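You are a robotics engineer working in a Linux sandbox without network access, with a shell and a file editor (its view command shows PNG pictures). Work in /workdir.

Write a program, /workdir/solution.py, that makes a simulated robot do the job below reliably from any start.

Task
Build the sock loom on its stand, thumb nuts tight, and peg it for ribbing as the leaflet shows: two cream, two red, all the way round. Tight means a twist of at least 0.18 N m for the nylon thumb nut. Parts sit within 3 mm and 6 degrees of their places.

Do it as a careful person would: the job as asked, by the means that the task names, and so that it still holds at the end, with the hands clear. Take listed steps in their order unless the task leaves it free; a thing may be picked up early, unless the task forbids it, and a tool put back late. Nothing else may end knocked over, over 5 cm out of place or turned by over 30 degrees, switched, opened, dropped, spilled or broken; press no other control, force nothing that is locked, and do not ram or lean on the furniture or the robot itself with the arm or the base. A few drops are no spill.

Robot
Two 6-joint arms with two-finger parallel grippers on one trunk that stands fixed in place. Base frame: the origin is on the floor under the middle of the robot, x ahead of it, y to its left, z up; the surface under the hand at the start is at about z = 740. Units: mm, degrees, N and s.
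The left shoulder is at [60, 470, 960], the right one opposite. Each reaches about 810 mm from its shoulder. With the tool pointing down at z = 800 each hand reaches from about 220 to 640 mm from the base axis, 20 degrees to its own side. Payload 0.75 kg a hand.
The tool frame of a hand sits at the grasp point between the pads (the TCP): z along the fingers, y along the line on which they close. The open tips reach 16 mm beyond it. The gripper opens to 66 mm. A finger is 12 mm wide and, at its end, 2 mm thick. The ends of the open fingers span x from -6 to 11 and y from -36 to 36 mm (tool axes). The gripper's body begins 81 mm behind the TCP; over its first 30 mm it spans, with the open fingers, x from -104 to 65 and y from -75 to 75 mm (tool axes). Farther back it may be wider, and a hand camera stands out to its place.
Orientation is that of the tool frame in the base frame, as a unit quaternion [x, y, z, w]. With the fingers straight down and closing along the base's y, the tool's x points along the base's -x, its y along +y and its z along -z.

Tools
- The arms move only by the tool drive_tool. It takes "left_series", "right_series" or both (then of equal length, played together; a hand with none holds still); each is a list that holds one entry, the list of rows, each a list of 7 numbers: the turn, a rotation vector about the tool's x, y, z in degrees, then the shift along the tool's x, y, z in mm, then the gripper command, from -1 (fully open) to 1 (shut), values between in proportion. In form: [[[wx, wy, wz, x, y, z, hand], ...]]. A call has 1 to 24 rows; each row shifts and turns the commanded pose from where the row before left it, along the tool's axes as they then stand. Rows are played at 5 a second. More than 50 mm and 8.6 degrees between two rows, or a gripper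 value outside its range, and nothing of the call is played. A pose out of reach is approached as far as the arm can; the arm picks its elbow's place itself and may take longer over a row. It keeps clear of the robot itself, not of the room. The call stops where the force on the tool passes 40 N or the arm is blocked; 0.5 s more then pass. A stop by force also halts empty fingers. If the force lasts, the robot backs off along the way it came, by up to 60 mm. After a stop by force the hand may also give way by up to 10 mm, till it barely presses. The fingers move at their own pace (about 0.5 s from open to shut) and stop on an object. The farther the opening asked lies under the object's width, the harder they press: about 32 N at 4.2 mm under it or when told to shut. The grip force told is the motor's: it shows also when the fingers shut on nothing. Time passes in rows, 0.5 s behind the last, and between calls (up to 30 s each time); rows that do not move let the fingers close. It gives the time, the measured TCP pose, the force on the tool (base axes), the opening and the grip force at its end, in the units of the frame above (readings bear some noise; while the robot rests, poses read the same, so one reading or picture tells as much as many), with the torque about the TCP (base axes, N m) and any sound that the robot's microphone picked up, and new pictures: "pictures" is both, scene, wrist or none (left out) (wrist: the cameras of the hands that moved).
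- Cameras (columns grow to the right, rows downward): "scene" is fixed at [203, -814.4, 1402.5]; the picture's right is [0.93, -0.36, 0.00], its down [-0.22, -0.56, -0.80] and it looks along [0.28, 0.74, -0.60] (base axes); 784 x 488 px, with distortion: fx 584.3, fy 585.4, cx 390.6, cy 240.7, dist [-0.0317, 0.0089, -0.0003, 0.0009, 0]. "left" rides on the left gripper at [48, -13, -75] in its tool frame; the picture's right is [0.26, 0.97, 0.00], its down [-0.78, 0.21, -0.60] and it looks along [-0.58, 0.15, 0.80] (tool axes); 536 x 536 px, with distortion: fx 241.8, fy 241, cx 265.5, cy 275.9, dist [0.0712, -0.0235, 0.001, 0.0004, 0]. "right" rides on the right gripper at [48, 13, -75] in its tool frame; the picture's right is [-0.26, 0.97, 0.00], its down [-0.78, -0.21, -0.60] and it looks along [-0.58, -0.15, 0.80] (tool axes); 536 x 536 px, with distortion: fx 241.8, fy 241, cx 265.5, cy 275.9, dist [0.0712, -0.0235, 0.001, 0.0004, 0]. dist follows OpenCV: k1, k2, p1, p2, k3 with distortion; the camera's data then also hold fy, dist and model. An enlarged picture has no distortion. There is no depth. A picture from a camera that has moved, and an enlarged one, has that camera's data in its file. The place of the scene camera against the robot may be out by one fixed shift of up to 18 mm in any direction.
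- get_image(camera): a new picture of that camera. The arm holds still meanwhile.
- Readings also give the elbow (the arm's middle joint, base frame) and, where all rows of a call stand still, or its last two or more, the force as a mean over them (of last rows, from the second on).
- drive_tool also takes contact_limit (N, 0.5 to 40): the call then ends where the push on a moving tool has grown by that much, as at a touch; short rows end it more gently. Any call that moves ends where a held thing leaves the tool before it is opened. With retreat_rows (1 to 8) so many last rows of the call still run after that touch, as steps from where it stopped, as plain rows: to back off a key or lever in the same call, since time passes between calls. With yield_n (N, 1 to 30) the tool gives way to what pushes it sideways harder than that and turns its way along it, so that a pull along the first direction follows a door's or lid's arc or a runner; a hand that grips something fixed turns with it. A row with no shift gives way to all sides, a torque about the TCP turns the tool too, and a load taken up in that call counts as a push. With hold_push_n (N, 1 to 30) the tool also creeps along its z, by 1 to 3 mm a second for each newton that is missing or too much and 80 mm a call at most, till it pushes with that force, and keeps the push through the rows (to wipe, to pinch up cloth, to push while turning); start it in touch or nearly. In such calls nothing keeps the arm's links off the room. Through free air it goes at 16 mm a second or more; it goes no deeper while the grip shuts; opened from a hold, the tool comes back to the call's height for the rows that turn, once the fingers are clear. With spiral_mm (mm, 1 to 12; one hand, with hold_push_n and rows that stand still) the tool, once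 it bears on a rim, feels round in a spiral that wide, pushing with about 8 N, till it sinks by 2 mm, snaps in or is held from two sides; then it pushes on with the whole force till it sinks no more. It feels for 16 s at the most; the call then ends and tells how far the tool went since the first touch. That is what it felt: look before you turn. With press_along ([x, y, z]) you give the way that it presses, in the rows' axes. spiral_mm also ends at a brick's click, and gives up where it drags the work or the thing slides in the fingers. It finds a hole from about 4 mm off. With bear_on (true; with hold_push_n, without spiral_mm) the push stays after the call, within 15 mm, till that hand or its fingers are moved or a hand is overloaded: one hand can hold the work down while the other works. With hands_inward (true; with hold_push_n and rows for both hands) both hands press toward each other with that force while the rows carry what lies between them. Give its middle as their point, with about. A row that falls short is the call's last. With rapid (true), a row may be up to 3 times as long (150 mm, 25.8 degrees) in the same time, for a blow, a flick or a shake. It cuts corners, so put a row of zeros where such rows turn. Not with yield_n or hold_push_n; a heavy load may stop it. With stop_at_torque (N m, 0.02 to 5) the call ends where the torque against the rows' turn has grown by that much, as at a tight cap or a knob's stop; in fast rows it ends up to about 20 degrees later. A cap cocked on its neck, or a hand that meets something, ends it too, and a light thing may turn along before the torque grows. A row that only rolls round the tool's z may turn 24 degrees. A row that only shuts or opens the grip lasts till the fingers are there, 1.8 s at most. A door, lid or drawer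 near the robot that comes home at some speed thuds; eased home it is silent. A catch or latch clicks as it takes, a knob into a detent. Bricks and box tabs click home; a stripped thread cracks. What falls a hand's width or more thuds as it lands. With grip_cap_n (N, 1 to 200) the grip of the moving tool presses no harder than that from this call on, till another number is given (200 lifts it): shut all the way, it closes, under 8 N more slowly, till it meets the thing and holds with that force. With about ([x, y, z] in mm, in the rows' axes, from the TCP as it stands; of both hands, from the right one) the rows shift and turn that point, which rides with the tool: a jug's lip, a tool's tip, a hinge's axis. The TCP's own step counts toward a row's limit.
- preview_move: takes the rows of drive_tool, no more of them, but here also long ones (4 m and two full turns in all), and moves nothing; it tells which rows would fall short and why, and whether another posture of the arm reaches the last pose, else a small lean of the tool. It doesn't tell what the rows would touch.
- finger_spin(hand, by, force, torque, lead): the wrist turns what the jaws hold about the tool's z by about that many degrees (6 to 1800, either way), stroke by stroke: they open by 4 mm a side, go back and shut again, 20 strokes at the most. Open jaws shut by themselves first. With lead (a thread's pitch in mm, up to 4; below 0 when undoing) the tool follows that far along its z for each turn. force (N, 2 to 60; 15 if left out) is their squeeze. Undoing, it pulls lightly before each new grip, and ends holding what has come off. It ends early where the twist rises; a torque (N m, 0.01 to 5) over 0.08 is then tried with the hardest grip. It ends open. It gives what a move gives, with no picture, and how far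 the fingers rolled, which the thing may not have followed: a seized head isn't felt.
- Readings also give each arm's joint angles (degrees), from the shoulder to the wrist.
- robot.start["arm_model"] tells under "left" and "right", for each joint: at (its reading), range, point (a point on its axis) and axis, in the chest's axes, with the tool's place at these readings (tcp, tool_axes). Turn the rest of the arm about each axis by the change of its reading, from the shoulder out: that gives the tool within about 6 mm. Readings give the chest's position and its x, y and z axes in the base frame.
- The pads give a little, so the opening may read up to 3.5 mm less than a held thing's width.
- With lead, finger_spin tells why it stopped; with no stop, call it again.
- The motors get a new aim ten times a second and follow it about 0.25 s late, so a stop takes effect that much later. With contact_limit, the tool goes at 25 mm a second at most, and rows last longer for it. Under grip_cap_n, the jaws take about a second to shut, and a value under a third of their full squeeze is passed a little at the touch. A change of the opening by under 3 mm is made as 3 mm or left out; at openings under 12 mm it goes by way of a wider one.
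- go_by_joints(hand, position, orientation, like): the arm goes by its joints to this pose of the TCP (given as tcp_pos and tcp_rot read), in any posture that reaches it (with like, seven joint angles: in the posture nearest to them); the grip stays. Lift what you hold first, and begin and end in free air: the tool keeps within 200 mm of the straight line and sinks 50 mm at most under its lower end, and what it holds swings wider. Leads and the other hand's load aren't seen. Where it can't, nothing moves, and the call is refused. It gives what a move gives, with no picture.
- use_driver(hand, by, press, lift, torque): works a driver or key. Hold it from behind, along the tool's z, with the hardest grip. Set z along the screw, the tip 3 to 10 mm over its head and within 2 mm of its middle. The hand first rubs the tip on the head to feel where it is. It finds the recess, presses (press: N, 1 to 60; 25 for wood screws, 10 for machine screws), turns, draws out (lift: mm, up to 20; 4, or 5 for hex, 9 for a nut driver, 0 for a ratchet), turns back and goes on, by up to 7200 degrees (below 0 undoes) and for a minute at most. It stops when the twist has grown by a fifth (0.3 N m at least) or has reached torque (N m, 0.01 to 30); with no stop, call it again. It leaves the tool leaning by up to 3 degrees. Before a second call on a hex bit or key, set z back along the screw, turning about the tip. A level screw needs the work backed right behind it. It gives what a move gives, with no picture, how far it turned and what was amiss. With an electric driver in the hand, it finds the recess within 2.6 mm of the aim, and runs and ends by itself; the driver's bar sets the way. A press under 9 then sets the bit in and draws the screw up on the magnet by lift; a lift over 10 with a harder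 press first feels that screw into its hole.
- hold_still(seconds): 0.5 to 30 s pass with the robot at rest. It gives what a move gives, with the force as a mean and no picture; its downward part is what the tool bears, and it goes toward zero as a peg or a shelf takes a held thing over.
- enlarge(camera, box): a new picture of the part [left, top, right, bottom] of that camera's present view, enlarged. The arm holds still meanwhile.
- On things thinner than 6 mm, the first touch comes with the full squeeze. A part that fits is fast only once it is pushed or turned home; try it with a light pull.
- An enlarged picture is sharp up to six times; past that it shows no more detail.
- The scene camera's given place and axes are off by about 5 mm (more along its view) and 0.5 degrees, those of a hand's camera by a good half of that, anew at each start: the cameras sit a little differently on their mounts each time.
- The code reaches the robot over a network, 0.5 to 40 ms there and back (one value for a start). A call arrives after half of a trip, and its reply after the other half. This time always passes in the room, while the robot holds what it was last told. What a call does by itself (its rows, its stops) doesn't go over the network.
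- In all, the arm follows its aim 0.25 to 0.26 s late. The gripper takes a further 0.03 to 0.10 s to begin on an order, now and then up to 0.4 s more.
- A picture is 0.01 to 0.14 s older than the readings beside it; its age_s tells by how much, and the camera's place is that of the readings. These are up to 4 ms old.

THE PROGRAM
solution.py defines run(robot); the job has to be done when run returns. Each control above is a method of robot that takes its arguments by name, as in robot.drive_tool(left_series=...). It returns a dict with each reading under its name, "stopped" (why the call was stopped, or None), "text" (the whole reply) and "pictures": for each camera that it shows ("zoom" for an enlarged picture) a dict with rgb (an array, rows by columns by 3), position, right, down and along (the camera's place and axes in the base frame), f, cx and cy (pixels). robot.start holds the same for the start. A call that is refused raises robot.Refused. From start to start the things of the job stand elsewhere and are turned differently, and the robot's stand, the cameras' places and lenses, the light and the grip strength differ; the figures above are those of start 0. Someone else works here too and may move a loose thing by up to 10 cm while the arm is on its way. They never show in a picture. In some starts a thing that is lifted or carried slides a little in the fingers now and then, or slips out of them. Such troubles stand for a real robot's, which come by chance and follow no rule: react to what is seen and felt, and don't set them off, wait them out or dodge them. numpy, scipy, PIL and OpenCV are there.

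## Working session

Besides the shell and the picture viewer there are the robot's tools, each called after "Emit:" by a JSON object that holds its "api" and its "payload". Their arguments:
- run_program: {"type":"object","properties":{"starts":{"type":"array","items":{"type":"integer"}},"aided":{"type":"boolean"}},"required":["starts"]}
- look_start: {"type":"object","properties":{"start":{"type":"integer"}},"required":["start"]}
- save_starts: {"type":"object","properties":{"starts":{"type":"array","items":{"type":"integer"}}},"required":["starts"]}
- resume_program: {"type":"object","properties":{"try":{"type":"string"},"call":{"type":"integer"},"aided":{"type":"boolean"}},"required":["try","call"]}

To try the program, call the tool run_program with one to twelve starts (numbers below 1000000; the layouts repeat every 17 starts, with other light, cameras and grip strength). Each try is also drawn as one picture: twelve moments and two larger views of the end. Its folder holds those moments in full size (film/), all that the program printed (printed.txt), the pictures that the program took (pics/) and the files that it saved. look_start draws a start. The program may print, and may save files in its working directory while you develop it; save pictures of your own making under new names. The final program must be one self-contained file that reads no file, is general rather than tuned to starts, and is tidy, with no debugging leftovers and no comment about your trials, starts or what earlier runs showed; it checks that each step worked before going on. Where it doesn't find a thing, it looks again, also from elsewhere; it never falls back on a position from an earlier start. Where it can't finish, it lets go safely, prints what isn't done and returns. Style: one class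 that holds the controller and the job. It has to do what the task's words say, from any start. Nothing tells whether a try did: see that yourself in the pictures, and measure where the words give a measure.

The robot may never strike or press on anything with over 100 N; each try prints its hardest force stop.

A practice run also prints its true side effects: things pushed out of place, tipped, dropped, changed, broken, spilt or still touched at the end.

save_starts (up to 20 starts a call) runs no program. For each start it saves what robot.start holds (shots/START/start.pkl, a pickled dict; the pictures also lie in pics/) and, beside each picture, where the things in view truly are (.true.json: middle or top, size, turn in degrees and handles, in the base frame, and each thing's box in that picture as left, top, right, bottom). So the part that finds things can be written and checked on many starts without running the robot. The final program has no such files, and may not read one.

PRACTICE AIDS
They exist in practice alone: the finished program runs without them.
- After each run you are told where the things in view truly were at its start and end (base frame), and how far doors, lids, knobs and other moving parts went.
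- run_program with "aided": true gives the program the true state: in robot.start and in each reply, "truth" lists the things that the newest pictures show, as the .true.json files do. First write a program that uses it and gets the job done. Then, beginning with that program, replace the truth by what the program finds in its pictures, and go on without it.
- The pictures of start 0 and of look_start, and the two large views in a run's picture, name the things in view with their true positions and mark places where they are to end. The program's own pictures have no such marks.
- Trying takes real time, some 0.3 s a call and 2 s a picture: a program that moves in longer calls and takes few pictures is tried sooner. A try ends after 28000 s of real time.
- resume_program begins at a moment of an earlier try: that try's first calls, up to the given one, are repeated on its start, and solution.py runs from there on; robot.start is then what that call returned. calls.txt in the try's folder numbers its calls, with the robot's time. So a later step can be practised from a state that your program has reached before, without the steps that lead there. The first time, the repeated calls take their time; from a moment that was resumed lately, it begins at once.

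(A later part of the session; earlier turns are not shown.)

View /workdir/out/a.png

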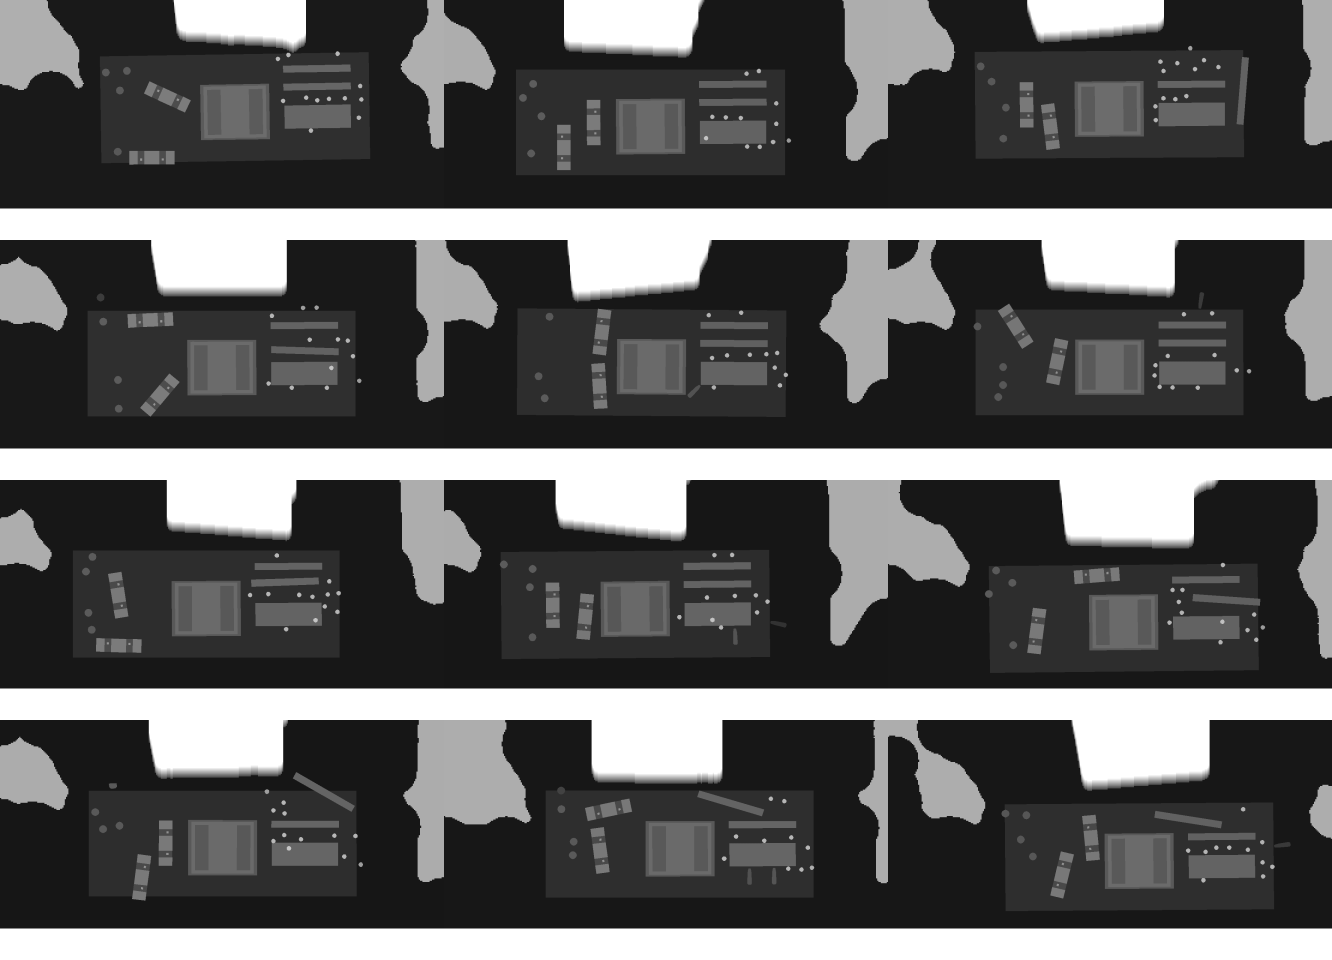

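```bash
cd /workdir; grep -h -E "stroke|TIGHT|height" runs/020_start3/log.txt runs/021_start3/log.txt | cut -c1-170; grep -E "fit" runs/021_start3/log.txt | cut -c1-110 | tail -42
```

```text
height 6.2318272364391305 [ 0.21 -0.1   6.23 -0.19 -0.05 -0.01]
height 6.4075184765627
TIGHTEN right (np.int64(1), np.int64(1), np.int64(13)) 170
209 stroke 170 False z 7.2 [0.05, -0.01, 0.17] 23.2 [-12.1, -14.1, 1.4]
217 stroke 170 False z 6.7 [0.1, -0.13, 0.13] 23.7 [-10.7, -14.1, 3.8]
225 stroke 170 False z 6.0 [-0.06, 0.12, 0.08] 24.6 [0.7, -0.6, 5.9]
232 stroke 170 False z 5.5 [-0.15, 0.08, 0.08] 24.8 [-1.7, -4.6, 2.1]
240 stroke 170 False z 5.4 [0.15, -0.05, 0.15] 23.9 [-10.1, -13.0, 1.8]
248 stroke 169 False z 4.9 [0.01, -0.3, 0.15] 23.2 [-9.1, -12.7, 2.3]
256 stroke 169 False z 4.2 [0.12, -0.26, 0.14] 24.4 [-10.0, -12.2, 0.8]
263 stroke 170 False z 3.7 [-0.04, -0.01, 0.13] 24.8 [-7.1, -9.9, 2.2]
271 stroke 169 False z 3.3 [0.08, -0.14, 0.13] 24.4 [-9.6, -11.7, 2.0]
278 stroke 170 False z 2.8 [0.01, -0.2, 0.12] 23.2 [-10.1, -11.9, 1.5]
286 stroke 170 False z 2.5 [-0.03, -0.05, 0.1] 23.9 [-5.9, -8.6, 2.9]
293 stroke 169 False z 2.0 [0.07, -0.16, 0.12] 24.6 [-8.7, -12.7, 1.7]
301 stroke 116 True z 1.3 [-0.12, -0.07, -0.44] 23.2 [-2.0, -0.5, 2.0]
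308 stroke 28 True z 1.0 [-0.04, -0.18, -0.39] 23.2 [-6.4, -4.7, -2.5]
    h=bring(b,seat); vars(b).pop('rests',0); b.lower_into(h,seat); say('height',b.height_over(h,seat),change_between(seat.pose,b.tool(h)@b.held.pose))
    if headroom(heights, carried(forward(hand, np.linspace(*ends, 40))[0], points)).min() > 15:
    return points[..., 2] - heights[cells(points)]
height 9.700199193272624 [ 3.1  -1.65  9.7  -0.67 -0.59  0.31]
height 6.5924180219838036
TIGHTEN left (np.int64(0), np.int64(2), np.int64(0)) 110
347 stroke 110 z 6.5 [11 11  1 12 10] 23.2
356 stroke 220 z 6.2 [13 14  6  8 12] 24.6
365 stroke 330 z 5.9 [12 17  7 11 12] 23.5
375 stroke 440 z 5.2 [10  9 10 10  8] 24.6
384 stroke 550 z 4.9 [11 12  7  8 10] 23.7
393 stroke 660 z 4.6 [13 10  9  9 10] 24.5
403 stroke 770 z 4.6 [16 12  7  8 10] 24.1
414 stroke 880 z 4.3 [ 9 12  4 10 12] 23.9
425 stroke 990 z 4.0 [12 11 13  9 12] 24.6
437 stroke 1100 z 3.6 [ 8  9 14  8 13] 23.2
446 stroke 1210 z 3.3 [11 11  5 12 12] 24.8
455 stroke 1320 z 2.9 [14 10  4 11 12] 23.1
467 stroke 1430 z 2.7 [15 11  8 11  8] 24.8
476 stroke 1540 z 2.4 [15  8  5  9 16] 23.4
486 stroke 1650 z 2.0 [13  9  7 11 12] 24.6
496 stroke 1760 z 1.4 [13 13  6 10 10] 23.9
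505 stroke 1870 z 1.1 [13 12  5  6 14] 24.4
514 stroke 1980 z 0.8 [11 10  8 13 10] 24.4
524 stroke 2090 z 0.7 [10 10  5  8  8] 23.2
536 stroke 2200 z 0.4 [12 18 28 30 24  6 43 50] 23.1
height -0.6133381863437535
height 1.017144553919593
    h=bring(b,seat); b.checkpoint(); b.lower_into(h,seat); b.push_home(h,seat); say('height',b.height_over(h,seat)); b.let_go(h)
    fit thumb nut v318 0.95/74 [-0.5   1.54  2.14 -0.16 -0.41  0.  ]
    fit held thumb nut v325 0.98/61 [-0.69  0.78  1.24  0.4   0.39 -0.11]
    fit loom v325 0.74/448 [ 1.14 -0.2  -1.71 -0.12 -0.28 -0.14]
    fit held thumb nut v327 0.98/61 [-0.05  0.09  0.01 -0.18 -0.25  0.05]
    fit loom v327 0.70/275 [ 0.36  0.49  0.98  0.18 -0.31  0.17]
    fit thumb nut v338 0.94/82 [-0.64  0.86 -0.17 -0.04 -0.26  0.  ]
    fit thumb nut v368 0.92/82 [-0.49  0.2  -0.36  0.05 -0.44 -0.  ]
    fit thumb nut v396 0.94/87 [ 0.39  0.2   0.28 -0.03 -0.32 -0.  ]
    fit thumb nut v428 0.94/89 [-0.37  0.44 -0.14  0.06 -0.26 -0.  ]
    fit thumb nut v458 0.95/84 [-1.33  0.94  0.02  0.04 -0.32 -0.  ]
    fit thumb nut v489 0.97/85 [-0.99  1.72 -0.36  0.08 -0.26 -0.  ]
    fit thumb nut v517 0.91/83 [-1.27  0.88  0.24 -0.05 -0.25  0.  ]
    fit loom v540 0.81/310 [-0.76  2.84  0.93  0.17 -0.32 -1.97]
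    fit thumb nut v540 0.88/74 [ 0.2   0.65  0.96  0.05 -0.01 -0.  ]
    fit peg v543 0.86/71 [ 0.58 -0.05 -0.66  0.41 -0.44 -0.  ]
    fit held peg v552 0.83/35 [-1.72 -0.01 -1.69  0.19 -2.43 -0.1 ]
    fit loom v552 0.72/394 [-0.71  1.44 -1.05  0.03 -0.7  -0.2 ]
    fit held peg v554 0.74/32 [-0.63 -0.23  3.01 -0.25  0.52  0.17]
    fit loom v554 0.82/419 [ 0.17  0.03 -0.34  0.41  0.09  0.36]
    fit held peg v564 0.82/36 [-0.39 -0.33  2.03 -0.1   0.64  0.05]
    fit loom v564 0.84/436 [ 0.3   0.43 -0.4   0.24 -0.25 -0.12]
    fit held peg v575 0.83/35 [ 0.51  0.31 -2.03 -0.18  0.46  0.08]
    fit loom v575 0.85/432 [ 0.18  0.27 -0.32  0.41 -0.23  0.09]
    fit loom v585 0.80/357 [ 0.27  0.4  -0.89  0.68 -0.12  0.17]
    fit peg v585 0.85/56 [-1.14 -0.76  1.7   0.06 -0.02  0.  ]
    fit peg v587 0.99/79 [ 0.45 -0.    0.01  0.43 -0.95 -0.  ]
    fit held peg v594 0.86/37 [-0.3  -0.7   0.18  0.62 -0.83 -0.35]
    fit loom v594 0.83/491 [-0.27  0.31 -0.19  0.33 -0.13 -0.13]
    fit held peg v596 0.91/40 [ 0.01  0.03 -1.01  0.38 -1.16 -0.2 ]
    fit loom v596 0.78/369 [ 0.1   0.21  0.35  0.36 -0.37 -0.08]
    fit loom v606 0.75/343 [-0.21 -0.14 -0.41  0.08 -0.25  0.17]
    fit peg v606 0.86/50 [ 1.22  1.82  0.94  2.81 -2.    0.  ]
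    fit peg v608 0.89/76 [-0.01  0.21  1.37  0.23 -0.13 -0.  ]
    fit held peg v615 0.53/20 [ 0.42  0.   -2.2   0.03 -0.1  -0.05]
```

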